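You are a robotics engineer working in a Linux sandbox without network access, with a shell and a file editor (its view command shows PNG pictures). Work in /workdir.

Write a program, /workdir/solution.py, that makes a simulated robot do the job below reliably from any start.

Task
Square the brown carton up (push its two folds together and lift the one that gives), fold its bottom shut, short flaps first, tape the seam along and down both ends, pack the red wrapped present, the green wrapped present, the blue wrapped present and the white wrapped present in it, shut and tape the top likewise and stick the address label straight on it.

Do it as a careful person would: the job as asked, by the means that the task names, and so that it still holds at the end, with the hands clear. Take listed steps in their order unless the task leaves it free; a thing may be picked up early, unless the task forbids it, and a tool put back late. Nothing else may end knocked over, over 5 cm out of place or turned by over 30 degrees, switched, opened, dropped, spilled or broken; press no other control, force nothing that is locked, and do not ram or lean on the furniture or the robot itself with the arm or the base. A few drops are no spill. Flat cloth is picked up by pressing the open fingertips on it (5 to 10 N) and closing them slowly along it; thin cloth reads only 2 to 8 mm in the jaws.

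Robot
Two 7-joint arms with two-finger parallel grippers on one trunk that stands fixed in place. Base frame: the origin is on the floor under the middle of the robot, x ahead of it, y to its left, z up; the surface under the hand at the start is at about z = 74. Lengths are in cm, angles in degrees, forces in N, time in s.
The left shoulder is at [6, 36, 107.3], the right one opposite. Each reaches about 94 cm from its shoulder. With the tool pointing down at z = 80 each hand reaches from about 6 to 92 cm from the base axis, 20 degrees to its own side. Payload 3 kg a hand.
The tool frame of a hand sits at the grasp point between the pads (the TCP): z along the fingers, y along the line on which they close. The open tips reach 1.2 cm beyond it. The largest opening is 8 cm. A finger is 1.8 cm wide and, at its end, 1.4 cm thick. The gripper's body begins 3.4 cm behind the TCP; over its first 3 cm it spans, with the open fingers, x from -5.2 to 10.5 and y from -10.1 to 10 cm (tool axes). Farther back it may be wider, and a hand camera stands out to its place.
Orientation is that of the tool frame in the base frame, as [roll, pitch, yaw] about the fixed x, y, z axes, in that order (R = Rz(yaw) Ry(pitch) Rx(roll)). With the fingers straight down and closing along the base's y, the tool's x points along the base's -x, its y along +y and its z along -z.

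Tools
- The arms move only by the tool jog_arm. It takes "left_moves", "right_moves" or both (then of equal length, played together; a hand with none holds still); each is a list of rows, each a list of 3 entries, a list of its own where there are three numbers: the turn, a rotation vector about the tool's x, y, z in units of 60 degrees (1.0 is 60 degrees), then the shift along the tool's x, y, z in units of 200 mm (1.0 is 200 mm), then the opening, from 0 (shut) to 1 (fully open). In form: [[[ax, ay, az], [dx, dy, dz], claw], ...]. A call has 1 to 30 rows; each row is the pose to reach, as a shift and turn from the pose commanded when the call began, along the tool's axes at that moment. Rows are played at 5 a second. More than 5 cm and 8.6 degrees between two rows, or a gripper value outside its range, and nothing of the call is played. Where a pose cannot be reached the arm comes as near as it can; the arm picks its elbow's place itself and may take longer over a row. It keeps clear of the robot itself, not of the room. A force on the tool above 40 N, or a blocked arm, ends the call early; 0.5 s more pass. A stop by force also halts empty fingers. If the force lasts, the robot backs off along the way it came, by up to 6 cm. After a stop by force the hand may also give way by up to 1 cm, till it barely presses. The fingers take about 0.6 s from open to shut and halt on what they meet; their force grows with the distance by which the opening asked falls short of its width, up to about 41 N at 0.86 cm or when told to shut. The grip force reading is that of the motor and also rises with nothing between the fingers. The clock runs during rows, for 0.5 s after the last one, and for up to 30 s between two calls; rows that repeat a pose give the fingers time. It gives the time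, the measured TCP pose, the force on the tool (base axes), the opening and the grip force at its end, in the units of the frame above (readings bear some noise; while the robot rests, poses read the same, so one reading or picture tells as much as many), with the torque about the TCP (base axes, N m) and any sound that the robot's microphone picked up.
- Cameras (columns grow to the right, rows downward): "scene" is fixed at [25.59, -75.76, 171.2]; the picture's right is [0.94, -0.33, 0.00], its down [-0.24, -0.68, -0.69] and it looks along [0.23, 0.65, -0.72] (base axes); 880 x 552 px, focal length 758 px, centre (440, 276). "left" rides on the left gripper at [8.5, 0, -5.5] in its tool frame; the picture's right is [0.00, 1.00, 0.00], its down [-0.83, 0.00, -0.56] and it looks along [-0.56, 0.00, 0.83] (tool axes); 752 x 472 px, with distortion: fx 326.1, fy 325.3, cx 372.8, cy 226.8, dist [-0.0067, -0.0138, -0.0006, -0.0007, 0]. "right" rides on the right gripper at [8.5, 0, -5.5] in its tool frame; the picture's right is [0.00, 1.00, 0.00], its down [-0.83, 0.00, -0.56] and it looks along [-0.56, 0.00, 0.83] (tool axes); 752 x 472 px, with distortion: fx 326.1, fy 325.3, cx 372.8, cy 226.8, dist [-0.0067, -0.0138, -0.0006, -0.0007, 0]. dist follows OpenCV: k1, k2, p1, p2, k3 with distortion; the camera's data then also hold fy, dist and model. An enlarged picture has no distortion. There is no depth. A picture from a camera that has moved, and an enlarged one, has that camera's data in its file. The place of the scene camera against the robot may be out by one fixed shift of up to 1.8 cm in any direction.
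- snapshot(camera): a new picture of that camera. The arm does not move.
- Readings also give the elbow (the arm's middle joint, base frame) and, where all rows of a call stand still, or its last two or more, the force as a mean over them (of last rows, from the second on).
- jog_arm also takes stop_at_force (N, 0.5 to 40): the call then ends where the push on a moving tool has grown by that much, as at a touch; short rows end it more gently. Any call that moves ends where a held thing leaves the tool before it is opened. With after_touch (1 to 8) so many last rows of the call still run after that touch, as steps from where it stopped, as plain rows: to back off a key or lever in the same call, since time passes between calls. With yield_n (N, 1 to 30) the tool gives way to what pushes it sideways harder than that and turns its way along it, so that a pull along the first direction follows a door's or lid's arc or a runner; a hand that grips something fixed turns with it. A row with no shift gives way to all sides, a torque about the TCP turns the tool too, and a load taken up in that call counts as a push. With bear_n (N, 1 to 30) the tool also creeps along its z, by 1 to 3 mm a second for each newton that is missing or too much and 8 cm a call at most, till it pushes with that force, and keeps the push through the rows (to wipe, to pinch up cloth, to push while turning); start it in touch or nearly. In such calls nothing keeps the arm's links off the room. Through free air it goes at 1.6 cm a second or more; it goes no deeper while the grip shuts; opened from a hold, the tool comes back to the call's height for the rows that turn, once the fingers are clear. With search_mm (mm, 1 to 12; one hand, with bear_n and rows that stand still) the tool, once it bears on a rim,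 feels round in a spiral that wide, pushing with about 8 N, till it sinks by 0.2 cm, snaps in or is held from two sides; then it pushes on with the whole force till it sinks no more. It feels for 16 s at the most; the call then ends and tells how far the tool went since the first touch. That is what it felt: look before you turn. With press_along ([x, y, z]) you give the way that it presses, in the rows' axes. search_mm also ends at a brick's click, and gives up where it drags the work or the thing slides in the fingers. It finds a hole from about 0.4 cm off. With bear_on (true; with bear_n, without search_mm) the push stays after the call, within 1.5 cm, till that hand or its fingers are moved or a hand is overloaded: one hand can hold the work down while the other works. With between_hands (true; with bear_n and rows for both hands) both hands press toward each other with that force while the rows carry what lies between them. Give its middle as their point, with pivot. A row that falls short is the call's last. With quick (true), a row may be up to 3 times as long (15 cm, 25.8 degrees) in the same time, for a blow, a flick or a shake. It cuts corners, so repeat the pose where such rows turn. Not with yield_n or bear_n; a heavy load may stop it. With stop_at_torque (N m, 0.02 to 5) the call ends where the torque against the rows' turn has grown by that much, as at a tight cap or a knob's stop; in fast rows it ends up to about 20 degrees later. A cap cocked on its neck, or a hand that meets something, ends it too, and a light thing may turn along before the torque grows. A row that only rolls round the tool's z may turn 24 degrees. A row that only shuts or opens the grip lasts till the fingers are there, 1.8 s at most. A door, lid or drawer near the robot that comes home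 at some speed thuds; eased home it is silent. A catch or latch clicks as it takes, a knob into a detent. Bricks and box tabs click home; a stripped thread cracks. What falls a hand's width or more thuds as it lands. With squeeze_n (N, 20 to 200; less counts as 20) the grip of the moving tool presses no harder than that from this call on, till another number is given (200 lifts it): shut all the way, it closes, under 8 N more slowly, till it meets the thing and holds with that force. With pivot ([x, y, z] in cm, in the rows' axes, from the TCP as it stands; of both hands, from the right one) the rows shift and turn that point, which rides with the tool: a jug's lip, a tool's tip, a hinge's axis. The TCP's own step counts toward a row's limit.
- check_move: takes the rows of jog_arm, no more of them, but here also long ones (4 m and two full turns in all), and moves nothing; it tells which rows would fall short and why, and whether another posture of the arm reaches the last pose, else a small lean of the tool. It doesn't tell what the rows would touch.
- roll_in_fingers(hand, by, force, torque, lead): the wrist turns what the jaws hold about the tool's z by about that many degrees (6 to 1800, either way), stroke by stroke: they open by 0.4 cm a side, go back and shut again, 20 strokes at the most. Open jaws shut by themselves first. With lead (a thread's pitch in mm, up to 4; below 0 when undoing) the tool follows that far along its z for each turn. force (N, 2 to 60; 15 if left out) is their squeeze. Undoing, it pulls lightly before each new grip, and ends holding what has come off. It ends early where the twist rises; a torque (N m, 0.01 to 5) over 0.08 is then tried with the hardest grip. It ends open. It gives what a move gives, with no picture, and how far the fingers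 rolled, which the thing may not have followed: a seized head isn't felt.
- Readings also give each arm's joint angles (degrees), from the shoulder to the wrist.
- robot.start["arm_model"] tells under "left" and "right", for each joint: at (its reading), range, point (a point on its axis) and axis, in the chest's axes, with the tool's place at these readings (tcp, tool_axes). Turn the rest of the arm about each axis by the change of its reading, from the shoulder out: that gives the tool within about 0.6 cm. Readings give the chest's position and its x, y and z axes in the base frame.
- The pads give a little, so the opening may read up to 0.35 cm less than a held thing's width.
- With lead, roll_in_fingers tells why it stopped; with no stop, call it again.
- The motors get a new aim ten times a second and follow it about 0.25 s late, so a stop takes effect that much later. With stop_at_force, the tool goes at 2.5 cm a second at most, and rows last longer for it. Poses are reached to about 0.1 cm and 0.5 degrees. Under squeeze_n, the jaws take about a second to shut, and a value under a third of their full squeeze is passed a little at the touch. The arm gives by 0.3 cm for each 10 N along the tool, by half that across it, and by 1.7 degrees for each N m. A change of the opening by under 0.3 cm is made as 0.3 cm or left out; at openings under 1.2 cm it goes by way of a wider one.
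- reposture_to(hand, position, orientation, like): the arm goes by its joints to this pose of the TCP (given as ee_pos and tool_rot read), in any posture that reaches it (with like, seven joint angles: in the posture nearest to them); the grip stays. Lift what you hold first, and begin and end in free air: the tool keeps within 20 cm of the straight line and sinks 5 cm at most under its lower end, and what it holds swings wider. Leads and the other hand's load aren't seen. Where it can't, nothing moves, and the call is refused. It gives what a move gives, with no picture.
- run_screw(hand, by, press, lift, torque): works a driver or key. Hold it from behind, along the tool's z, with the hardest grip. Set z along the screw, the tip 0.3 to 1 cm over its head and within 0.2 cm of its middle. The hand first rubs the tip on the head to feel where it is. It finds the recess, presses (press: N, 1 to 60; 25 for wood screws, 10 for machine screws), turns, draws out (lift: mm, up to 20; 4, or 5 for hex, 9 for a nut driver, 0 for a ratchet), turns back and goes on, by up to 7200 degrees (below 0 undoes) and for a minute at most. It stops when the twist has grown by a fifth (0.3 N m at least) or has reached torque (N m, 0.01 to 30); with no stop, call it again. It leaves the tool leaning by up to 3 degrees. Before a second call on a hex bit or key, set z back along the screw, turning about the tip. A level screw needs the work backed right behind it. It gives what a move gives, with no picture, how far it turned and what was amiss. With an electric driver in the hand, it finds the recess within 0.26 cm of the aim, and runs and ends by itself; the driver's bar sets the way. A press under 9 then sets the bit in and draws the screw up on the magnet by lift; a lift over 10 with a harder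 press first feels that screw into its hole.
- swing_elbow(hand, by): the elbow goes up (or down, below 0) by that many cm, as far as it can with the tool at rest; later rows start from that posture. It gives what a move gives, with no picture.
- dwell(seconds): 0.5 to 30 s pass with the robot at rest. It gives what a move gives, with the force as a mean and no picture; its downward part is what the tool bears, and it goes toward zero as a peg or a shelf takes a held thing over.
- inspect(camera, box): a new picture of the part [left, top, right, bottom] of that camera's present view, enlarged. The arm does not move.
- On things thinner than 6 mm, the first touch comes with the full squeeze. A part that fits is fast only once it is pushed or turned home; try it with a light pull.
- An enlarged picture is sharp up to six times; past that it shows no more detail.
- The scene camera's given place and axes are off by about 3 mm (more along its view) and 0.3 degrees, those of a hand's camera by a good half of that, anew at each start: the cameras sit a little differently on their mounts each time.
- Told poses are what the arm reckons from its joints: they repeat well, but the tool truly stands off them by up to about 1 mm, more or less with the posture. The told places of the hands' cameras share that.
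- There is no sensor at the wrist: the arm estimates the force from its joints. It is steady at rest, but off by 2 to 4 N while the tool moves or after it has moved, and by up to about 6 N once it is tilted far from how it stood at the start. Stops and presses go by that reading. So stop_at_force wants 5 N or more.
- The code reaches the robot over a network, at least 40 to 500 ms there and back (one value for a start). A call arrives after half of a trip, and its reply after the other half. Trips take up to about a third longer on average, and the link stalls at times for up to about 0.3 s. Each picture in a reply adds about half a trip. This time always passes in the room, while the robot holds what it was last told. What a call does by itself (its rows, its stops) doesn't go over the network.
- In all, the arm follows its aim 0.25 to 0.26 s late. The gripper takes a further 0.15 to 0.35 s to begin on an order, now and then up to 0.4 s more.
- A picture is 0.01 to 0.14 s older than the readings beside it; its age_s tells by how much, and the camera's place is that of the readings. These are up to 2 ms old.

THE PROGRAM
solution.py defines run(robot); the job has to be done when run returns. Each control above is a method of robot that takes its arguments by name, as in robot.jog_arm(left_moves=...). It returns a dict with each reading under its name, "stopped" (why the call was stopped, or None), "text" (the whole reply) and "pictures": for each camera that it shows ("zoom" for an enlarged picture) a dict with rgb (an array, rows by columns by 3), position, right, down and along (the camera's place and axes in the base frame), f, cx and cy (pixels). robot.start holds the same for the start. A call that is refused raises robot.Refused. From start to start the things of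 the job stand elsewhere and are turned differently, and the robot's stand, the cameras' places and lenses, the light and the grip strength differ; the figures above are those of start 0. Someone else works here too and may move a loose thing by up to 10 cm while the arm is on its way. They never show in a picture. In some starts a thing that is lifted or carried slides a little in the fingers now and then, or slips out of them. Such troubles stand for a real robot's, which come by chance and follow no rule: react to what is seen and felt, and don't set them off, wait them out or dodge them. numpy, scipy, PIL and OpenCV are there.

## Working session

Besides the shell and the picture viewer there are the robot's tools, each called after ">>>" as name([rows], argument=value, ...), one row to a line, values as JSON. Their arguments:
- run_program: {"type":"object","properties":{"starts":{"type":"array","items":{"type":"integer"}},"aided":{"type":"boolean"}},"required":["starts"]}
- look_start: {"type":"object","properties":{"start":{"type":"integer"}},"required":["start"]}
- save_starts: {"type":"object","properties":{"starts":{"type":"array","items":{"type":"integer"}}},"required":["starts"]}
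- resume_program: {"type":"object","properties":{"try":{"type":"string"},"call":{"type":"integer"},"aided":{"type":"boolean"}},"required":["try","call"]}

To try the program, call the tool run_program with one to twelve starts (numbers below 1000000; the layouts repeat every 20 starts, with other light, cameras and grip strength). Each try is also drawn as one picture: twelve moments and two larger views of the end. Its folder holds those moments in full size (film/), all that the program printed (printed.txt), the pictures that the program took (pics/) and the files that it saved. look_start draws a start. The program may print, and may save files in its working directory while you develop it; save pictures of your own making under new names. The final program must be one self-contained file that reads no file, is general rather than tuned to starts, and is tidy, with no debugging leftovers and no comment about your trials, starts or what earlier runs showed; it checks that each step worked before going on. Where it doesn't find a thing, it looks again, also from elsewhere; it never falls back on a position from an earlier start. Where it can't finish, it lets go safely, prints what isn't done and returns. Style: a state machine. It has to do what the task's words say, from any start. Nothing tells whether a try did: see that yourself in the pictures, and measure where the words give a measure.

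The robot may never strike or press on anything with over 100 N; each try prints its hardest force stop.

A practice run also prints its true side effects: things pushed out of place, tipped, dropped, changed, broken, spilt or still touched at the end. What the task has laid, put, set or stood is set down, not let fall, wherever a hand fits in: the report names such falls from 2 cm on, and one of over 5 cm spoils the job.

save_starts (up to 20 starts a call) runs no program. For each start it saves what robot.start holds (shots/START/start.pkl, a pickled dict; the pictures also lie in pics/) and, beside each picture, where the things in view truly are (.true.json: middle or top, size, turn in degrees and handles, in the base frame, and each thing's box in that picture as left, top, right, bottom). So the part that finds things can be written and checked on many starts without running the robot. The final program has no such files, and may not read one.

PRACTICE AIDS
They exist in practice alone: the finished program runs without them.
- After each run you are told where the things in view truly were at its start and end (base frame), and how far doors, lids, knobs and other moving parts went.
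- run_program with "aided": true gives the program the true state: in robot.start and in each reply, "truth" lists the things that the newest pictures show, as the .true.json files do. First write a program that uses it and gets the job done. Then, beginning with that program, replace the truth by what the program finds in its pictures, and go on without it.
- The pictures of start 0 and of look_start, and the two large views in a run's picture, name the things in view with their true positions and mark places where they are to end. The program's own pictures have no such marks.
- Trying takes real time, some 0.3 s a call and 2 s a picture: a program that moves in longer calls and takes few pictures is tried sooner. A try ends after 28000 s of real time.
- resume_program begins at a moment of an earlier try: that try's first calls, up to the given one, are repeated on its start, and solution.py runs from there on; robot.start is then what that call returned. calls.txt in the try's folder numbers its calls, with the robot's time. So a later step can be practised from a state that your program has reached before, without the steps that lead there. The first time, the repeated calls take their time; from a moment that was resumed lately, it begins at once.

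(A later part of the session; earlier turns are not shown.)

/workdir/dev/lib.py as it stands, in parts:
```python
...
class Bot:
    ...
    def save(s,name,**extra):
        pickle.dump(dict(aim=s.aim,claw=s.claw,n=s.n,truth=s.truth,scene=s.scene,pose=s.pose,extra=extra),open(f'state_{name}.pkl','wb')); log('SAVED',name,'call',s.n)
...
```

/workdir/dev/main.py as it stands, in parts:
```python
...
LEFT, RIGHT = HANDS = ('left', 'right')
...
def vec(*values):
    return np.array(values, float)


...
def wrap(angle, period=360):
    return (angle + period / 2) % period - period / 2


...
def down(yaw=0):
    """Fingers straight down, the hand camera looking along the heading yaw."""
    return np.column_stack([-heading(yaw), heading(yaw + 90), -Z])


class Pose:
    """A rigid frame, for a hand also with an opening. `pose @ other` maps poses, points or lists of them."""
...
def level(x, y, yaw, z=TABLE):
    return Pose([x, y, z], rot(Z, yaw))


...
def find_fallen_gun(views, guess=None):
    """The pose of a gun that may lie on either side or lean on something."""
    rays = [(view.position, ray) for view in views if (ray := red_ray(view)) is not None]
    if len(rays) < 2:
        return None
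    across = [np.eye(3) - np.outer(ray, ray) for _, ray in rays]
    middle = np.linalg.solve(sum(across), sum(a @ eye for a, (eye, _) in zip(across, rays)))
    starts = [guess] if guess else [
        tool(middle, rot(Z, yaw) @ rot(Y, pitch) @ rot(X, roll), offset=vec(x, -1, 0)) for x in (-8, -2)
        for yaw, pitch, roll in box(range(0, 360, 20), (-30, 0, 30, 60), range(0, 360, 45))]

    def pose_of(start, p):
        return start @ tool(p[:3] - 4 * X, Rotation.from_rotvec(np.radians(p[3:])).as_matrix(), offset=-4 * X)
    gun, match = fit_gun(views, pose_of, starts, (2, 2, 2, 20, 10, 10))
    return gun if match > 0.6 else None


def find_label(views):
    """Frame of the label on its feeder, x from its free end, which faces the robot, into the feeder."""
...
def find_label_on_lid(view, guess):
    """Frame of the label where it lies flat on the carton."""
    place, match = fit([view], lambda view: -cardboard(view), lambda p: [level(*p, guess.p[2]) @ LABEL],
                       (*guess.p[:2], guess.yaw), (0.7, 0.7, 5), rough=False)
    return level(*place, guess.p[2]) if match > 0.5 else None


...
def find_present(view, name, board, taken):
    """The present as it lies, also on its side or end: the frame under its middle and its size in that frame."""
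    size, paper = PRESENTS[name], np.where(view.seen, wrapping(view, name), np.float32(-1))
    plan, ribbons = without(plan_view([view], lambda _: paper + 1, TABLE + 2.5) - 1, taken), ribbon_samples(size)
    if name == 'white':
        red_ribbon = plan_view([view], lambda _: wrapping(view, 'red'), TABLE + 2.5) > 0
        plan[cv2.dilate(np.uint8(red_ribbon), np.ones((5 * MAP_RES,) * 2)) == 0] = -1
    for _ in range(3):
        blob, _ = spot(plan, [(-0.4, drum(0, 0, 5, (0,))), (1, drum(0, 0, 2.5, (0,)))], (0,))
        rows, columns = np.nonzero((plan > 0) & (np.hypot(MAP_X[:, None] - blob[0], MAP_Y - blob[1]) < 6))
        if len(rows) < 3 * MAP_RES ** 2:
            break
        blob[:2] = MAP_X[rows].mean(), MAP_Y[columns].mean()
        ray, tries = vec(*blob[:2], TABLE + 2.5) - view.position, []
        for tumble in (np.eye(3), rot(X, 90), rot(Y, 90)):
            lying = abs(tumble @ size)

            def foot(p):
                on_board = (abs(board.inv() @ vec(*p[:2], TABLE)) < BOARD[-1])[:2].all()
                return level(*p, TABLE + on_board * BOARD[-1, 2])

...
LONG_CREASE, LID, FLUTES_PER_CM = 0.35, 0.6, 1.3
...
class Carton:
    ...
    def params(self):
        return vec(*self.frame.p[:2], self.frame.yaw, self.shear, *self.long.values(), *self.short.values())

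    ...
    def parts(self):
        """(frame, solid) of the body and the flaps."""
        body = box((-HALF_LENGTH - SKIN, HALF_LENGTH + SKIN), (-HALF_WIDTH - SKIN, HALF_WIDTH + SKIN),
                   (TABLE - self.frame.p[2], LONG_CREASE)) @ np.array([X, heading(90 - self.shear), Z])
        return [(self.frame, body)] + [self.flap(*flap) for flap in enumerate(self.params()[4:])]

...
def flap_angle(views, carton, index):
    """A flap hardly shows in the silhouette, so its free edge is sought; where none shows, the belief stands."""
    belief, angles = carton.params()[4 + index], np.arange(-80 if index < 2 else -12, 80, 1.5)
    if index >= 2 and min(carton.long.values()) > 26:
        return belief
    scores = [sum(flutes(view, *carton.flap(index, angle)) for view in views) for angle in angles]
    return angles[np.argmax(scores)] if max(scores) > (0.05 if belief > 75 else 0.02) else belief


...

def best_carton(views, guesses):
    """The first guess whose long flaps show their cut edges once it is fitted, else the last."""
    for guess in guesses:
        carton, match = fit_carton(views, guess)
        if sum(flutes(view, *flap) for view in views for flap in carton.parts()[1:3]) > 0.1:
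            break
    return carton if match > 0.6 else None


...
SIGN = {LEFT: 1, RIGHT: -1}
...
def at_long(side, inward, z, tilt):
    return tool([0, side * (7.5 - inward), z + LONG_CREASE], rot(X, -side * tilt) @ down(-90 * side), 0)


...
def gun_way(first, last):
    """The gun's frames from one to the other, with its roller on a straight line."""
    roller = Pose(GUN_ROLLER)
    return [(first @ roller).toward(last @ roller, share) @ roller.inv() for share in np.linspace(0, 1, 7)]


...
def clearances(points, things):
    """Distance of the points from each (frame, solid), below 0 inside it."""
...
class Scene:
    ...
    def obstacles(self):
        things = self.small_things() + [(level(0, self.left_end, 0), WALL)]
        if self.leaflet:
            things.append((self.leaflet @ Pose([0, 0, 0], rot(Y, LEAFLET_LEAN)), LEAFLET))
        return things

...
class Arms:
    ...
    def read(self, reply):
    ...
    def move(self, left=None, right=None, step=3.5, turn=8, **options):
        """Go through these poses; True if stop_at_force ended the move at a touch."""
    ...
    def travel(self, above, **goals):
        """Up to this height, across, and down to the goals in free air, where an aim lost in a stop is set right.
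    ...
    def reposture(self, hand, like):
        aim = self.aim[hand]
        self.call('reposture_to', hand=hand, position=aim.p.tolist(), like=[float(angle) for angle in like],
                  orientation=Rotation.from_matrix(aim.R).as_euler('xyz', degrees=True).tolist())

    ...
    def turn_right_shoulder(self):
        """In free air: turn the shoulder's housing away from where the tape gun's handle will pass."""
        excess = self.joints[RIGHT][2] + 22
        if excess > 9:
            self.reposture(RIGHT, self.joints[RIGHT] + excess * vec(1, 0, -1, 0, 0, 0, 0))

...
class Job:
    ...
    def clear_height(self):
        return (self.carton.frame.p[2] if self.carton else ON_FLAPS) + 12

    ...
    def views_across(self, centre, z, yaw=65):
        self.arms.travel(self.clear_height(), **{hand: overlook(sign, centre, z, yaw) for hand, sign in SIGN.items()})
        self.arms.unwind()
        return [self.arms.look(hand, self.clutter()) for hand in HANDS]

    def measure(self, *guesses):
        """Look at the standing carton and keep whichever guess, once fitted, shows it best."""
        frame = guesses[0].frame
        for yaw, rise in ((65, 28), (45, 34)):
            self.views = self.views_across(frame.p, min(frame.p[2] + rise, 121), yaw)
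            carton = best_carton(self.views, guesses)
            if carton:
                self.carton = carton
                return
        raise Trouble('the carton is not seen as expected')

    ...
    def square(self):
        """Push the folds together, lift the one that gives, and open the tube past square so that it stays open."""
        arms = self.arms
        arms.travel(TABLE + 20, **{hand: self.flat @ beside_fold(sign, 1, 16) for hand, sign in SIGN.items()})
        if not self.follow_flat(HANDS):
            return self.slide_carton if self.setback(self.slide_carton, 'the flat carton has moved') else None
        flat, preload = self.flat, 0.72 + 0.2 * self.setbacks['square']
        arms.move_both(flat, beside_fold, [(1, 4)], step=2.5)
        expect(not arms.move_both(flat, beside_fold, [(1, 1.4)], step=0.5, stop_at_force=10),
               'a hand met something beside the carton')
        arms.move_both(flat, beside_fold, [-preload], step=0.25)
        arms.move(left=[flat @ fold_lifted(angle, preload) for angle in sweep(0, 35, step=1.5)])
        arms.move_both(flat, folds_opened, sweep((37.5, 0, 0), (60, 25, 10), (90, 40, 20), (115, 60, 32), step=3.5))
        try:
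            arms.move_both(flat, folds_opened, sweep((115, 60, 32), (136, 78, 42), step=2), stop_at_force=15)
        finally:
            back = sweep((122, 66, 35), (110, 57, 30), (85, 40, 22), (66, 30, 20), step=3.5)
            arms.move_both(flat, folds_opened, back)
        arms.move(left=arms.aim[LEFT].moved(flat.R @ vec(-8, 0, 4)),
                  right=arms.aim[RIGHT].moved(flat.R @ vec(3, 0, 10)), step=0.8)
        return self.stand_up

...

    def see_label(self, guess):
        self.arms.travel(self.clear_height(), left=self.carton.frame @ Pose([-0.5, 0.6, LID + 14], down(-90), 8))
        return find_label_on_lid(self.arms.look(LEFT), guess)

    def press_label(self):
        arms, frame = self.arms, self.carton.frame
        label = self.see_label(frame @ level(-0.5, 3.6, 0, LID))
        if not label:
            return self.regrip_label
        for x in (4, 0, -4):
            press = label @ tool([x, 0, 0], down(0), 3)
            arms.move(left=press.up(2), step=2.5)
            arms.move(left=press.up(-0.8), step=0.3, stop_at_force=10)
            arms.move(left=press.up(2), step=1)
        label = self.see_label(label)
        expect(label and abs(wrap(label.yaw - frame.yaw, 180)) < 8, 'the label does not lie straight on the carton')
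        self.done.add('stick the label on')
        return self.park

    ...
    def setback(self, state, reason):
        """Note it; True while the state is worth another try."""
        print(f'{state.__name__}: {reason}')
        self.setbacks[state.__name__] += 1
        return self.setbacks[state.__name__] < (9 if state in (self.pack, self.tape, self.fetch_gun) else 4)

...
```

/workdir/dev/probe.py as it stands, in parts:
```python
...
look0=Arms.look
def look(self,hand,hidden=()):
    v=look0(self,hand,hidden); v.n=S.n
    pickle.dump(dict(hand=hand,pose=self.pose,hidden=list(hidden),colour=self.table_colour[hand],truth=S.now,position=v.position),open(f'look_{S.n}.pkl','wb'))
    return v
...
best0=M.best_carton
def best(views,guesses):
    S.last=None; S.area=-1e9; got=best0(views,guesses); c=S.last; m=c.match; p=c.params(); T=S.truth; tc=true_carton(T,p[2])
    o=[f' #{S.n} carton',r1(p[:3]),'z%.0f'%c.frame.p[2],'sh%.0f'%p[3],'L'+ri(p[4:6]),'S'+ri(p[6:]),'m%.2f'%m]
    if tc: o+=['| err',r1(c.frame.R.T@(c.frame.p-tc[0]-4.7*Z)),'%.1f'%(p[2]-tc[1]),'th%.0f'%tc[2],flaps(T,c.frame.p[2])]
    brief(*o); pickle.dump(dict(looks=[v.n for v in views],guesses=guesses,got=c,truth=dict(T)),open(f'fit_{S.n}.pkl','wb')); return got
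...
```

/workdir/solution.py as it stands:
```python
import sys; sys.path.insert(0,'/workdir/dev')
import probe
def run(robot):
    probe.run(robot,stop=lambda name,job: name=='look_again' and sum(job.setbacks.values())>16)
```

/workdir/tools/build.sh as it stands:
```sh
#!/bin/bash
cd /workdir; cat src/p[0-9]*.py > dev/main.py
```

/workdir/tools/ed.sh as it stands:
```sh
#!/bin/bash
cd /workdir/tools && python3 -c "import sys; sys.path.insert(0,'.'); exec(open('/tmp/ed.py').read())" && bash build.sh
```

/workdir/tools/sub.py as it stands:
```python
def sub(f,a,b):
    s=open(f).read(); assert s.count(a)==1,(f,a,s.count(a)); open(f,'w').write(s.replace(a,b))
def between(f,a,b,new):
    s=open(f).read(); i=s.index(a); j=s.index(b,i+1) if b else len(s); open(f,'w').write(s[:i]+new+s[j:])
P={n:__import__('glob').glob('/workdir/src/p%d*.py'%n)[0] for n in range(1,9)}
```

```bash
cd /workdir; cat > /tmp/ed.py <<'E'
from sub import *
between(P[7],"        excess = self.joints[RIGHT][2] + 22","    def look(self",'''        for _ in range(3):
            excess = self.joints[RIGHT][2] + 26
            if excess > 10:
                self.reposture(RIGHT, self.joints[RIGHT] + excess * vec(1, 0, -1, 0, 0, 0, 0))

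''')
sub(P[8],"0.72 + 0.2 * self.setbacks['square']","0.72 + 0.05 * self.setbacks['square']")
sub(P[8],"(9 if state in (self.pack, self.tape, self.fetch_gun) else 4)","(9 if state in (self.square, self.pack, self.tape, self.fetch_gun) else 4)")
sub(P[8],'''        for yaw, rise in ((65, 28), (45, 34)):
            self.views = self.views_across(frame.p, min(frame.p[2] + rise, 121), yaw)
            carton = best_carton(self.views, guesses)
''','''        for yaw, rise, match in ((65, 28, 0.6), (45, 34, 0.6), (55, 24, 0.53)):
            self.views = self.views_across(frame.p, min(frame.p[2] + rise, 121), yaw)
            carton = best_carton(self.views, guesses, match)
''')
sub(P[4],"def best_carton(views, guesses):","def best_carton(views, guesses, least_match=0.6):")
sub(P[4],"if match > 0.6 else None\n\n\ndef lying","if match > least_match else None\n\n\ndef lying")
sub(P[4],'''    belief, angles = carton.params()[4 + index], np.arange(-80 if index < 2 else -12, 80, 1.5)
''','''    belief = carton.params()[4 + index]
    angles = np.arange(-80 if index < 2 else -12, 15 if belief < -45 else 80, 1.5)
''')
sub(P[8],'''    def see_label(self, guess):
        self.arms.travel(self.clear_height(), left=self.carton.frame @ Pose([-0.5, 0.6, LID + 14], down(-90), 8))
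        return find_label_on_lid(self.arms.look(LEFT), guess)

    def press_label(self):
        arms, frame = self.arms, self.carton.frame
        label = self.see_label(frame @ level(-0.5, 3.6, 0, LID))
        if not label:
            return self.regrip_label
''','''    def see_label(self, guess=None):
        frame = self.carton.frame
        self.arms.travel(self.clear_height(), left=frame @ Pose([-0.5, 0.6, LID + 14], down(-90), 8))
        return find_label_on_lid(self.arms.look(LEFT), guess or frame @ level(-0.5, 3.6, 0, LID))

    def press_label(self):
        arms, label = self.arms, self.see_label()
        if not label:
            self.measure(self.carton)  # the glue on the finger may have drawn the carton along
            label = self.see_label()
        if not label:
            return self.regrip_label
''')
sub(P[8],"abs(wrap(label.yaw - frame.yaw, 180)) < 8, 'the label does not lie straight on the carton')","abs(wrap(label.yaw - self.carton.frame.yaw, 180)) < 8, 'the label does not lie straight')")
E
tools/ed.sh; sed -i 's/def best(views,guesses):/def best(views,guesses,*a):/; s/got=best0(views,guesses)/got=best0(views,guesses,*a)/' dev/probe.py; awk 'length>120{print FILENAME":"FNR": "length}' src/*.py; cat src/p1*.py src/p3*.py
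```

```text
src/p6_scene.py:66: 123
src/p8_job.py:452: 121
src/p8_job.py:732: 121
src/p8_job.py:757: 121
src/p8_job.py:767: 121
src/p8_job.py:819: 121
"""Square, tape, pack and label a carton with two arms. Units: cm, degrees, N."""
from collections import Counter, namedtuple
from contextlib import contextmanager, suppress
from copy import copy

import cv2
import numpy as np
from scipy.spatial.transform import Rotation

LEFT, RIGHT = HANDS = ('left', 'right')
X, Y, Z = np.eye(3)
TABLE = 74.0


# ---------------------------------------------------------------- geometry

def vec(*values):
    return np.array(values, float)


def unit(v):
    return np.asarray(v, float) / np.linalg.norm(v)


def sin(angle):
    return np.sin(np.radians(angle))


def cos(angle):
    return np.cos(np.radians(angle))


def wrap(angle, period=360):
    return (angle + period / 2) % period - period / 2


def heading(angle):
    return vec(cos(angle), sin(angle), 0)


def bearing(v):
    return np.degrees(np.arctan2(v[1], v[0]))


def rot(axis, angle):
    x, y, z = unit(axis)
    cross = np.array([[0, -z, y], [z, 0, -x], [-y, x, 0]])
    return np.eye(3) + sin(angle) * cross + (1 - cos(angle)) * cross @ cross


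def rotvec(R):
    return np.degrees(Rotation.from_matrix(R).as_rotvec())


def down(yaw=0):
    """Fingers straight down, the hand camera looking along the heading yaw."""
    return np.column_stack([-heading(yaw), heading(yaw + 90), -Z])


class Pose:
    """A rigid frame, for a hand also with an opening. `pose @ other` maps poses, points or lists of them."""

    def __init__(self, p, R=np.eye(3), opening=None):
        self.p, self.R, self.opening = np.array(p, float), R, opening

    def __matmul__(self, other):
        if isinstance(other, list):
            return [self @ item for item in other]
        if isinstance(other, Pose):
            return Pose(self.p + self.R @ other.p, self.R @ other.R, other.opening)
        return np.asarray(other, float) @ self.R.T + self.p

    @property
    def yaw(self):
        return bearing(self.R[:, 0])

    def inv(self):
        return Pose(-self.R.T @ self.p, self.R.T)

    def jaws(self, opening):
        return Pose(self.p, self.R, opening)

    def moved(self, shift):
        return Pose(self.p + shift, self.R, self.opening)

    def up(self, rise):
        return self.moved(Z * rise)

    def at_height(self, z):
        return self.up(z - self.p[2])

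    def toward(self, other, share):
        turn = Rotation.from_rotvec(np.radians(share * rotvec(self.R.T @ other.R)))
        opening = self.opening
        if opening is not None and other.opening is not None:
            opening += share * (other.opening - opening)
        return Pose(self.p + share * (other.p - self.p), self.R @ turn.as_matrix(), opening)

    def gap(self, other):
        return np.linalg.norm(self.p - other.p), np.linalg.norm(rotvec(self.R.T @ other.R))


def level(x, y, yaw, z=TABLE):
    return Pose([x, y, z], rot(Z, yaw))


def box(xs, ys, zs):
    return np.array([(x, y, z) for x in xs for y in ys for z in zs], float)


def drum(x, y, radius, zs):
    return np.array([(x + radius * cos(a), y + radius * sin(a), z) for z in zs for a in range(0, 360, 15)])


def climb(score, start, steps, rounds=4):
    """Pattern search for the highest score, halving the steps after each round."""
    best, steps = np.array(start, float), np.array(steps, float)
    top = score(best)
    for _ in range(rounds):
        moves = [sign * step for step in np.diag(steps) if step.any() for sign in (1, -1)]
        for _ in range(25):
            before = top
            for move in moves:
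                value = score(best + move)
                if value > top:
                    best, top = best + move, value
            if top == before:
                break
        steps /= 2
    return best, top


# ---------------------------------------------------------------- the things: shapes, colours, finding them

PRESENTS = {'red': (7.0, 4.4, 3.4), 'green': (5.0, 5.0, 3.8), 'blue': (6.6, 4.0, 2.8), 'white': (5.6, 4.6, 3.2)}
Present = namedtuple('Present', 'frame size')
BOARD = box((-9.5, 9.5), (-8.5, 8.5), (0, 0.8))
LABEL_Z = TABLE + 7.5
LABEL = box((-5.7, 5.7), (-3.8, 3.8), (0,))
UNDER_LABEL = box((-5.7, -3.3), (-3.8, 3.8), (-7.5, 0.5))
FEEDER = box((-3.3, 8.5), (-6, 6), (-7.5, 0))
LEAFLET_LEAN = 20
GUN_Z = TABLE + 2.9
GUN_HUB = drum(3.6, 0.87, 3.63, (2.45,))
GUN_HANDLE = box((-15.3, -2.4), (-2.87, -0.69), (-1.55, 1.55))
GUN_ROLL = drum(3.6, 0.87, 5.4, (-2.9, 2.6))
GUN_NOSE = box((7.5, 15.4), (-6.4, -1.5), (-2.9, 2.6))
GUN_PLATE = np.array([(x, y, -2.75) for x, y in ((-3.6, -2.9), (-3.6, 2.45), (6.5, 2.35), (15, -4.9), (14.3, -6))])
GUN_ROLLER, GUN_TAIL = vec(14.15, -5.15, 0), vec(-15.3, -1.77, 0)
CORNERS = box((-1, 1), (-1, 1), (-1, 1))
FLAT = box((-18.3, 18.3), (-12.5, 12.5), (0.1, 1.0))


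def rectangle(x0, x1, y0, y1):
    return box((x0, x1), (y0, y1), (0,))


def shade(view):
    """Log brightness against the table's."""
    table = view.seen & (abs(view.warm) < 0.08) & (view.light > np.percentile(view.light, 25))
    return view.light - np.median(view.light[table if table.sum() > 500 else view.seen])


def cardboard(view):
    return ramp(view.warm, 0.5, 0.2)


def red_plastic(view):
    return ramp(-view.green, 0.2, 0.2)


def off_table(view):
    return np.maximum(ramp(abs(view.warm), 0.15, 0.06), ramp(-shade(view), 1.2, 0.2))


def wrapping(view, name):
    """Evidence for a present's paper; its ribbon counts as background."""
    if name == 'red':
        mask = (view.green < -0.2) & (view.warm > 0.6)
    elif name == 'green':
        mask = view.green - 0.35 * np.maximum(view.warm, 0) > 0.3
    elif name == 'blue':
        mask = (view.warm < -0.45) & (shade(view) > -1.3 + 0.8 * (view.warm + 0.6)) & (view.green < 0.5)
    else:
        dark = np.maximum(-shade(view), 0)
        mask = (view.warm > 0.1) & (view.warm < 0.45 + 0.3 * dark) & (abs(view.green) < 0.15) & (dark < 1.1)
    return 2 * cv2.GaussianBlur(np.float32(mask), (0, 0), 1) - 1


def without(plan, solids):
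    """The plan view with these solids' footprints counted as background."""
    plan = plan.copy()
    for solid in solids:
        corners = (solid[:, 1::-1] - (MAP_Y[0], MAP_X[0])) * MAP_RES
        cv2.fillConvexPoly(plan, cv2.convexHull(np.int32(corners)), -1)
    return plan


def find_table(views):
    """x of the table's near edge and y of its right and left ends."""
    plan = cv2.blur(plan_view(views, off_table, TABLE), (9, 3))
    step = np.roll(plan, 2, 0) - np.roll(plan, -2, 0)
    edge = MAP_X[np.argmax(step[:, abs(MAP_Y) < 45].mean(1) * (MAP_X < 55))]
    band = plan[(MAP_X > edge + 3) & (MAP_X < edge + 35)].mean(0)
    ends = MAP_Y[band < -0.6]
    return edge, ends.min(), ends.max()


def find_leaflet(views, edge):
    """Frame at the middle of the leaflet's foot, x away from the robot."""
    plan = plan_view(views, lambda view: off_table(view) * (view.warm < 0.55) * (shade(view) > -1.2), TABLE)
    plan[(MAP_X < edge + 22) | (MAP_X > edge + 65)] = 0
    pattern = [(-1, rectangle(-3, 3, -25, 25)), (1, rectangle(0, 4, -21, 21))]
    place, score = spot(plan, pattern, range(-40, 41, 2))
    return level(*place) if score > 0.35 else None


def follow_flat_carton(views, flat):
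    place, match = fit(views, cardboard, lambda p: [level(*p) @ FLAT], (*flat.p[:2], flat.yaw), (3, 3, 8))
    return level(*place) if match > 0.42 else None


def find_flat_carton(views):
    """Frame at the flat carton's middle, x from the fold beside the short panel to the other fold."""
    pattern = [(-1, rectangle(-21, 21, -15, 15)), (1, FLAT)]
    place, score = spot(plan_view(views, cardboard, TABLE + 1), pattern, range(0, 180, 5))
    flat = follow_flat_carton(views, level(*place))
    if score < 0.6 or flat is None:
        return None

    def slots(frame):
        points = frame @ box(np.arange(-4.2, -2.7, 0.1), np.r_[-11:-6:0.5, 6:11:0.5], (1.2,))
        depths = [np.ptp(sample(view.light, view.project(points)).reshape(15, -1), axis=0) for view in views]
        return np.median(depths, axis=1).sum()
    return max((flat, flat @ level(0, 0, 180, 0)), key=slots)


def gun_solids(frame):
    return [frame @ part for part in (GUN_HANDLE, GUN_ROLL, GUN_NOSE)]


def find_gun(views):
    """Frame of the tape gun on the table, x from its handle to its roller."""
    pattern = [(-0.5, drum(3.6, 0.87, 5.4, (0,))), (1, GUN_HUB), (1, GUN_HANDLE)]
    place, score = spot(plan_view(views, red_plastic, GUN_Z + 2), pattern, range(0, 360, 6))
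    place, match = fit(views, red_plastic, lambda p: [level(*p, GUN_Z) @ part for part in (GUN_HUB, GUN_HANDLE)],
                       place, (1, 1, 4))
    return level(*place, GUN_Z) if score > 0.4 and match > 0.6 else None


def find_red(views):
    """Where most red plastic shows."""
    plan = cv2.blur(np.maximum(plan_view(views, red_plastic, TABLE + 4), 0), (8 * MAP_RES,) * 2)
    _, share, _, (j, i) = cv2.minMaxLoc(plan)
    return vec(MAP_X[i], MAP_Y[j], TABLE) if share > 0.15 else None


def red_ray(view):
    """Direction to the middle of what is red in the picture, None if there is too little for the gun."""
    rows, columns = np.nonzero(cv2.erode(np.uint8((red_plastic(view) > 0.5) & view.seen), np.ones((3, 3))))
    if len(rows) < 150:
        return None
    return unit(np.append((vec(np.median(columns), np.median(rows)) - view.centre) / view.focal, 1) @ view.axes)


def fit_gun(views, pose_of, starts, steps):
    """The best of the poses pose_of(start, params), and the share of the red in the pictures that it explains."""
    maps = []
    for view in views:
        red, warm = red_plastic(view), cardboard(view)
        layers = np.dstack([0 * red, np.maximum(red, np.minimum(warm, -0.3)), 0.3 * np.minimum(warm, -red)])
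        maps.append(cv2.resize(layers * view.seen[..., None], None, fx=0.5, fy=0.5, interpolation=cv2.INTER_AREA))

    def score(pose):
        total = 0
        for view, layers in zip(views, maps):
            eye, painted = pose.inv() @ view.position, np.zeros(layers.shape[:2], np.uint8)
            parts = [(GUN_ROLL, 2), (GUN_HUB * (1, 1, np.sign(eye[2])), 1)]
            parts.insert(2 if eye[0] < -2 else 0, (GUN_HANDLE, 1))
            parts.insert(0 if eye[2] > 0 else 3, (GUN_PLATE, 0))
            for solid, layer in parts:
                view.paint(painted, pose @ solid, layer)
            total += sum(layers[..., layer][painted == layer].sum() for layer in (1, 2))
        return total
    zero = np.zeros(len(steps))
    tries = [(*climb(lambda p: score(pose_of(start, p)), zero, steps, 3), start)
             for start in sorted(starts, key=lambda start: score(pose_of(start, zero)))[-8:]]
    params, _, start = max(tries, key=lambda result: result[1])
    params, best = climb(lambda p: score(pose_of(start, p)), params, np.divide(steps, 2))
    return pose_of(start, params), best / sum(np.maximum(layers[..., 1], 0).sum() + 1 for layers in maps)


def find_fallen_gun(views, guess=None):
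    """The pose of a gun that may lie on either side or lean on something."""
    rays = [(view.position, ray) for view in views if (ray := red_ray(view)) is not None]
    if len(rays) < 2:
        return None
    across = [np.eye(3) - np.outer(ray, ray) for _, ray in rays]
    middle = np.linalg.solve(sum(across), sum(a @ eye for a, (eye, _) in zip(across, rays)))
    starts = [guess] if guess else [
        tool(middle, rot(Z, yaw) @ rot(Y, pitch) @ rot(X, roll), offset=vec(x, -1, 0)) for x in (-8, -2)
        for yaw, pitch, roll in box(range(0, 360, 20), (-30, 0, 30, 60), range(0, 360, 45))]

    def pose_of(start, p):
        return start @ tool(p[:3] - 4 * X, Rotation.from_rotvec(np.radians(p[3:])).as_matrix(), offset=-4 * X)
    gun, match = fit_gun(views, pose_of, starts, (2, 2, 2, 20, 10, 10))
    return gun if match > 0.6 else None


def find_label(views):
    """Frame of the label on its feeder, x from its free end, which faces the robot, into the feeder."""
    plan = plan_view(views, lambda view: ramp(shade(view), -0.6, 0.3), LABEL_Z)
    place, score = spot(plan, [(-1, FEEDER), (1, LABEL)], range(0, 360, 6))
    place[2], stuck = wrap(place[2], 180), rectangle(-2, 5.7, -3.8, 3.8)

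    def paper(view):
        inside = view.cover([level(*place, LABEL_Z) @ stuck]) & view.seen
        return ramp(view.light, np.percentile(view.light[inside], 70) - 0.6, 0.3) if inside.any() else 0 * view.light
    place, match = fit(views, paper, lambda p: [level(*p, LABEL_Z) @ stuck], place, (0.5, 0.5, 4), rough=False)
    return level(*place, LABEL_Z) if score > 0.55 and match > 0.4 else None


def find_label_on_lid(view, guess):
    """Frame of the label where it lies flat on the carton."""
    place, match = fit([view], lambda view: -cardboard(view), lambda p: [level(*p, guess.p[2]) @ LABEL],
                       (*guess.p[:2], guess.yaw), (0.7, 0.7, 5), rough=False)
    return level(*place, guess.p[2]) if match > 0.5 else None


def find_board(views, taken):
    plan = without(plan_view(views, lambda view: ramp(abs(view.warm), 0.15, 0.06), TABLE + 0.8), taken)
    place, score = spot(plan, [(-1, rectangle(-11.5, 11.5, -10.5, 10.5)), (1, BOARD)], range(0, 180, 4))
    return level(*place) if score > 0.6 else None


def present_solid(size):
    return box((-size[0] / 2, size[0] / 2), (-size[1] / 2, size[1] / 2), (0, size[2]))


def ribbon_samples(size):
    """Points on a present's two ribbons (weight below 0) and beside them, from its middle, with their normals."""
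    points, normals, weights = [], [], []
    for band, run, face in ((0, 1, 2), (1, 0, 2), (0, 2, 1), (1, 2, 0)):
        along = np.arange(0.8 if run < 2 else 0.25, size[run] / 2 - 0.25, 0.5)
        for weight, across in ((-2, (-0.2, 0, 0.2)), (1, (-0.9, -0.7, -0.5, 0.5, 0.7, 0.9))):
            grid = box(across, np.r_[-along, along], (-size[face] / 2, size[face] / 2))
            points.append(grid[:, np.argsort((band, run, face))])
            normals.append(np.sign(grid[:, 2:]) * np.eye(3)[face])
            weights.append(np.full(len(grid), weight))
    return np.concatenate(points), np.concatenate(normals), np.concatenate(weights)


def present_match(view, paper, pose, size, ribbons):
    """How well the ribbons and the outline of a present with its middle at this pose lie on the paper, 1 at best."""
    points, normals, weights = ribbons
    weights = weights * np.maximum(normals @ unit(pose.inv() @ view.position), 0)
    match = weights @ sample(paper, view.project(pose @ points)) / abs(weights).sum() / 2
    for sign in (1, -1):
        corners = view.project(pose @ (CORNERS * (np.array(size) / 2 - 0.25 * sign)))
        hull = cv2.convexHull(np.float32(corners))[:, 0]
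        sides = np.roll(hull, -1, 0) - hull
        outline = sample(paper, hull[:, None] + np.arange(0.05, 1, 0.1)[:, None] * sides[:, None])
        match += sign * np.average(outline.mean(1), weights=np.hypot(*sides.T)) / 4
    return match


def find_present(view, name, board, taken):
    """The present as it lies, also on its side or end: the frame under its middle and its size in that frame."""
    size, paper = PRESENTS[name], np.where(view.seen, wrapping(view, name), np.float32(-1))
    plan, ribbons = without(plan_view([view], lambda _: paper + 1, TABLE + 2.5) - 1, taken), ribbon_samples(size)
    if name == 'white':
        red_ribbon = plan_view([view], lambda _: wrapping(view, 'red'), TABLE + 2.5) > 0
        plan[cv2.dilate(np.uint8(red_ribbon), np.ones((5 * MAP_RES,) * 2)) == 0] = -1
    for _ in range(3):
        blob, _ = spot(plan, [(-0.4, drum(0, 0, 5, (0,))), (1, drum(0, 0, 2.5, (0,)))], (0,))
        rows, columns = np.nonzero((plan > 0) & (np.hypot(MAP_X[:, None] - blob[0], MAP_Y - blob[1]) < 6))
        if len(rows) < 3 * MAP_RES ** 2:
            break
        blob[:2] = MAP_X[rows].mean(), MAP_Y[columns].mean()
        ray, tries = vec(*blob[:2], TABLE + 2.5) - view.position, []
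        for tumble in (np.eye(3), rot(X, 90), rot(Y, 90)):
            lying = abs(tumble @ size)

            def foot(p):
                on_board = (abs(board.inv() @ vec(*p[:2], TABLE)) < BOARD[-1])[:2].all()
                return level(*p, TABLE + on_board * BOARD[-1, 2])

            def match(p):
                return present_match(view, paper, foot(p) @ Pose(lying[2] / 2 * Z, tumble), size, ribbons)
            middle = view.position + ray * (foot(blob).p[2] + lying[2] / 2 - view.position[2]) / ray[2]
            starts = (*middle[:2], 0) + box((-0.7, 0, 0.7), (-0.7, 0, 0.7), range(0, 180, 15))
            for start in sorted(starts, key=match)[-3:]:
                place, score = climb(match, start, (0.4, 0.4, 8))
                tries.append((score, Present(foot(place), lying)))
            score, present = max(tries, key=lambda result: result[0])
            if score > 0.66:
                break
        if score > 0.45:
            return present
        plan = without(plan, [drum(*blob[:2], 3, (0,))])
    return None


def hand_solids(opening):
    """Convex pieces of a gripper in its tool frame: fingers, body, box, camera, wrist."""
    half = opening / 2
    finger = np.vstack([box((-0.9, 0.9), (half, half + 1.4), (1.2,)), box((-1, 1), (half, half + 2.9), (-3.4,))])
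    camera = np.array([(x, y, z) for x, z in ((7.5, -6.1), (9.3, -4.9), (10.9, -6.9), (9, -9)) for y in (-1.6, 1.6)])
    return [finger, finger * (1, -1, 1), box((-1.9, 1.9), (-10.1, 10.1), (-10.5, -3.4)),
            box((-5.4, -1.9), (-3, 3), (-8.3, -4.3)), camera, drum(0, 0, 4.4, (-29.5, -11))]


def hand_at(pose):
    return pose @ hand_solids(pose.opening or 0)
```

```bash
cd /workdir; for l in "6 66" "8 452" "8 732" "8 757" "8 767" "8 819"; do set -- $l; sed -n "$2p" src/p$1*.py; done; ls runs/080_start279/film
```

```text
        return np.sum(np.maximum(room - clearances(points, self.obstacles() + (carton.parts() if carton else [])), 0) ** 2)
        self.arms.move(right=[frame @ self.gun_grip for pair in zip(frames, frames[1:]) for frame in gun_way(*pair)[1:]],
            arms.travel(self.clear_height(), **{hand: frame @ at_long(sign, 2.7, 12, 22) for hand, sign in SIGN.items()})
        beside = label @ level(-3, -14, 15, 0) @ under_label(self.skew, 0, 14, 3.5)  # round the wrist's straight posture
        """Stand the hanging label on its far end on the left flap, tip it down flat and draw the finger off its glue."""
        return self.setbacks[state.__name__] < (9 if state in (self.square, self.pack, self.tape, self.fetch_gun) else 4)
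00_0s.png
01_37s.png
02_78s.png
03_116s.png
04_165s.png
05_233s.png
06_359s.png
07_496s.png
08_650s.png
09_763s.png
10_894s.png
11_994s.png
```

View /workdir/runs/080_start279/film.png

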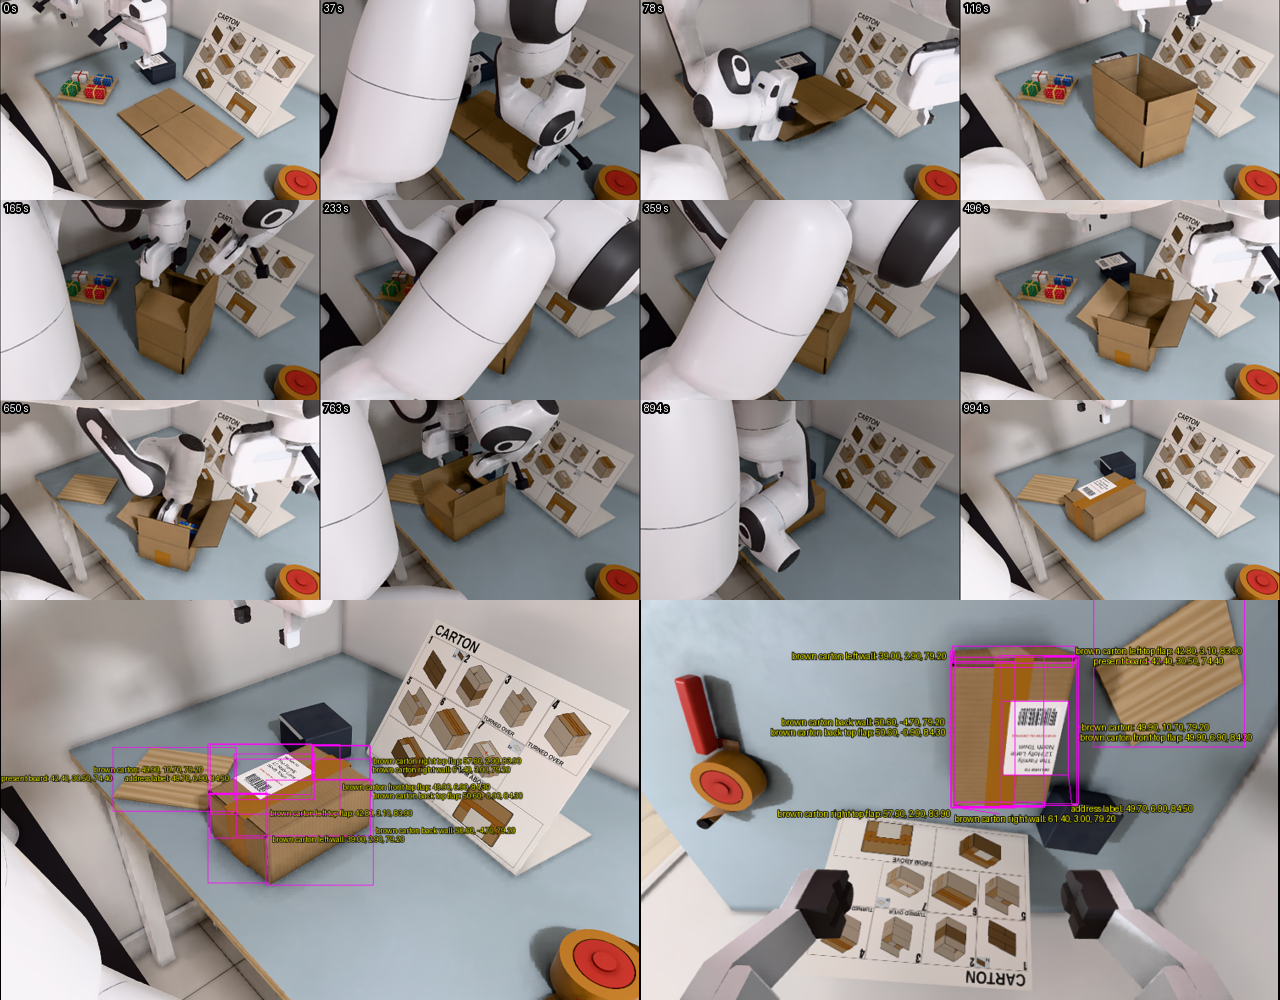

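```bash
cd /workdir; python3 -c "
from PIL import Image
a=Image.open('runs/080_start271/pics/298_right.png').crop((60,140,260,340)).resize((700,700),Image.LANCZOS)
b=Image.open('runs/080_start279/film/11_994s.png'); print(b.size); w,h=b.size
b=b.crop((int(w*.28),int(h*.28),int(w*.28)+int(h*.5),int(h*.78))).resize((700,700),Image.LANCZOS)
m=Image.new('RGB',(1400,700)); m.paste(a,(0,0)); m.paste(b,(700,0)); m.save('view/m.png')"
```

```text
(640, 400)
```

View /workdir/view/m.png

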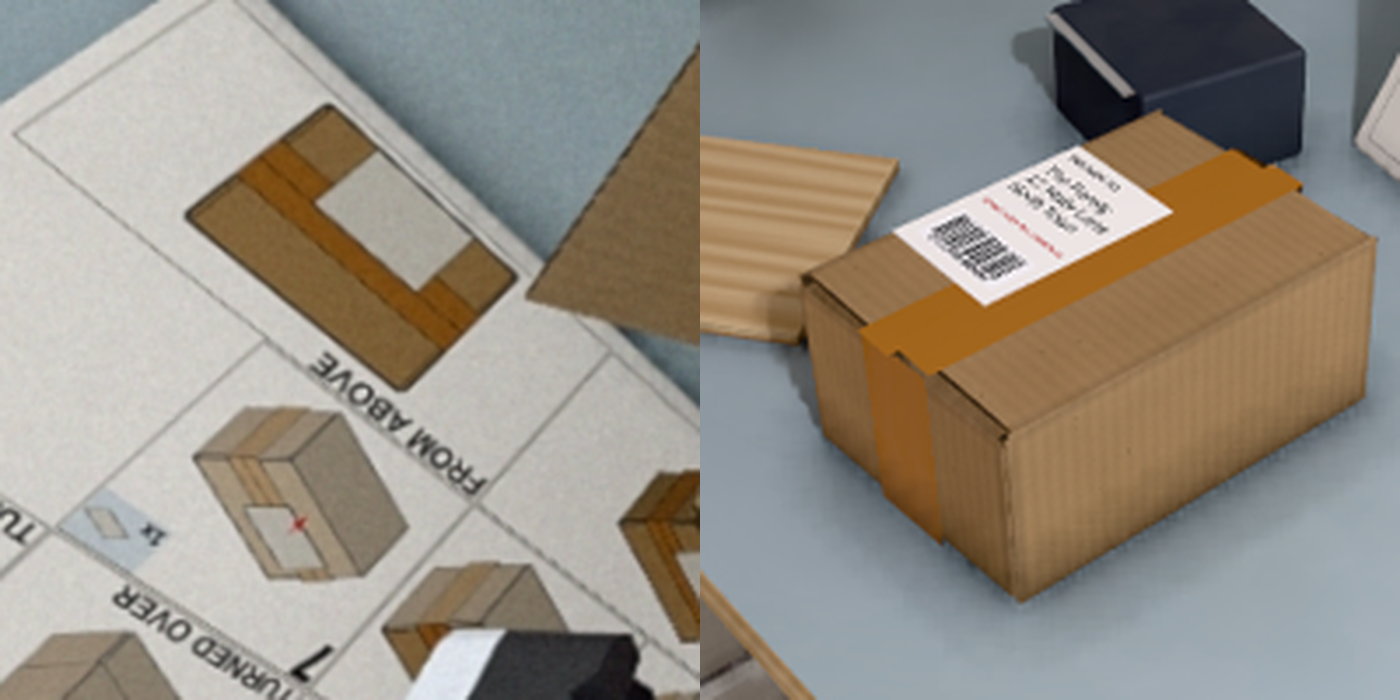

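```bash
cd /workdir; cat > /tmp/ed.py <<'E'
from sub import *
sub(P[6],"        return np.sum(np.maximum(room - clearances(points, self.obstacles() + (carton.parts() if carton else [])), 0) ** 2)",
"""        things = self.obstacles() + (carton.parts() if carton else [])
        return np.sum(np.maximum(room - clearances(points, things), 0) ** 2)""")
sub(P[8],"""        self.arms.move(right=[frame @ self.gun_grip for pair in zip(frames, frames[1:]) for frame in gun_way(*pair)[1:]],
                       step=2.5)""","""        way = [frame for pair in zip(frames, frames[1:]) for frame in gun_way(*pair)[1:]]
        self.arms.move(right=[frame @ self.gun_grip for frame in way], step=2.5)""")
sub(P[8],"""            arms.travel(self.clear_height(), **{hand: frame @ at_long(sign, 2.7, 12, 22) for hand, sign in SIGN.items()})""",
"""            arms.travel(self.clear_height(), **{hand: frame @ at_long(sign, 2.7, 12, 22)
                                                for hand, sign in SIGN.items()})""")
sub(P[8],"  # round the wrist's straight posture","  # keeps the wrist bent")
sub(P[8],'"""Stand the hanging label on its far end on the left flap, tip it down flat and draw the finger off its glue."""','"""Stand the label on its far end on the left flap, tip it down flat and draw the finger off its glue."""')
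sub(P[8],"        return self.setbacks[state.__name__] < (9 if state in (self.square, self.pack, self.tape, self.fetch_gun) else 4)",
"""        tries = 9 if state in (self.square, self.pack, self.tape, self.fetch_gun) else 4
        return self.setbacks[state.__name__] < tries""")
E
tools/ed.sh; awk 'length>120{print FILENAME":"FNR": "length}' src/*.py; cd dev; timeout 500 python3 mock.py | tail -2; cd ..; cp dev/main.py solution.py; cp dev/main.py dev/main_081.py; python3 -c "
import ast,re
s=open('solution.py').read(); t=ast.parse(s)
names=[n.name for n in ast.walk(t) if isinstance(n,(ast.FunctionDef,ast.ClassDef))]+[x.id for n in t.body if isinstance(n,ast.Assign) for tg in n.targets for x in ast.walk(tg) if isinstance(x,ast.Name)]
print([n for n in names if len(re.findall(r'\b'+n+r'\b',s))<2])"
```

```text
square 11 19
stand_up 23 53
['__matmul__', 'pixels_per_cm']
Traceback (most recent call last):
  File "/workdir/dev/mock.py", line 42, in <module>
    r.state=state.__name__; print(r.state,r.n,round(r.t)); state=state()
                                                                 ~~~~~^^
  File "/workdir/dev/main.py", line 1446, in stand_up
    self.measure(Carton(pinch @ on_flap.inv(), 85 - corner))
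    ~~~~~~~~~~~~^^^^^^^^^^^^^^^^^^^^^^^^^^^^^^^^^^^^^^^^^^^^
  File "/workdir/dev/main.py", line 1320, in measure
    carton = best_carton(self.views, guesses, match)
TypeError: setup.<locals>.<lambda>() takes 2 positional arguments but 3 were given
```

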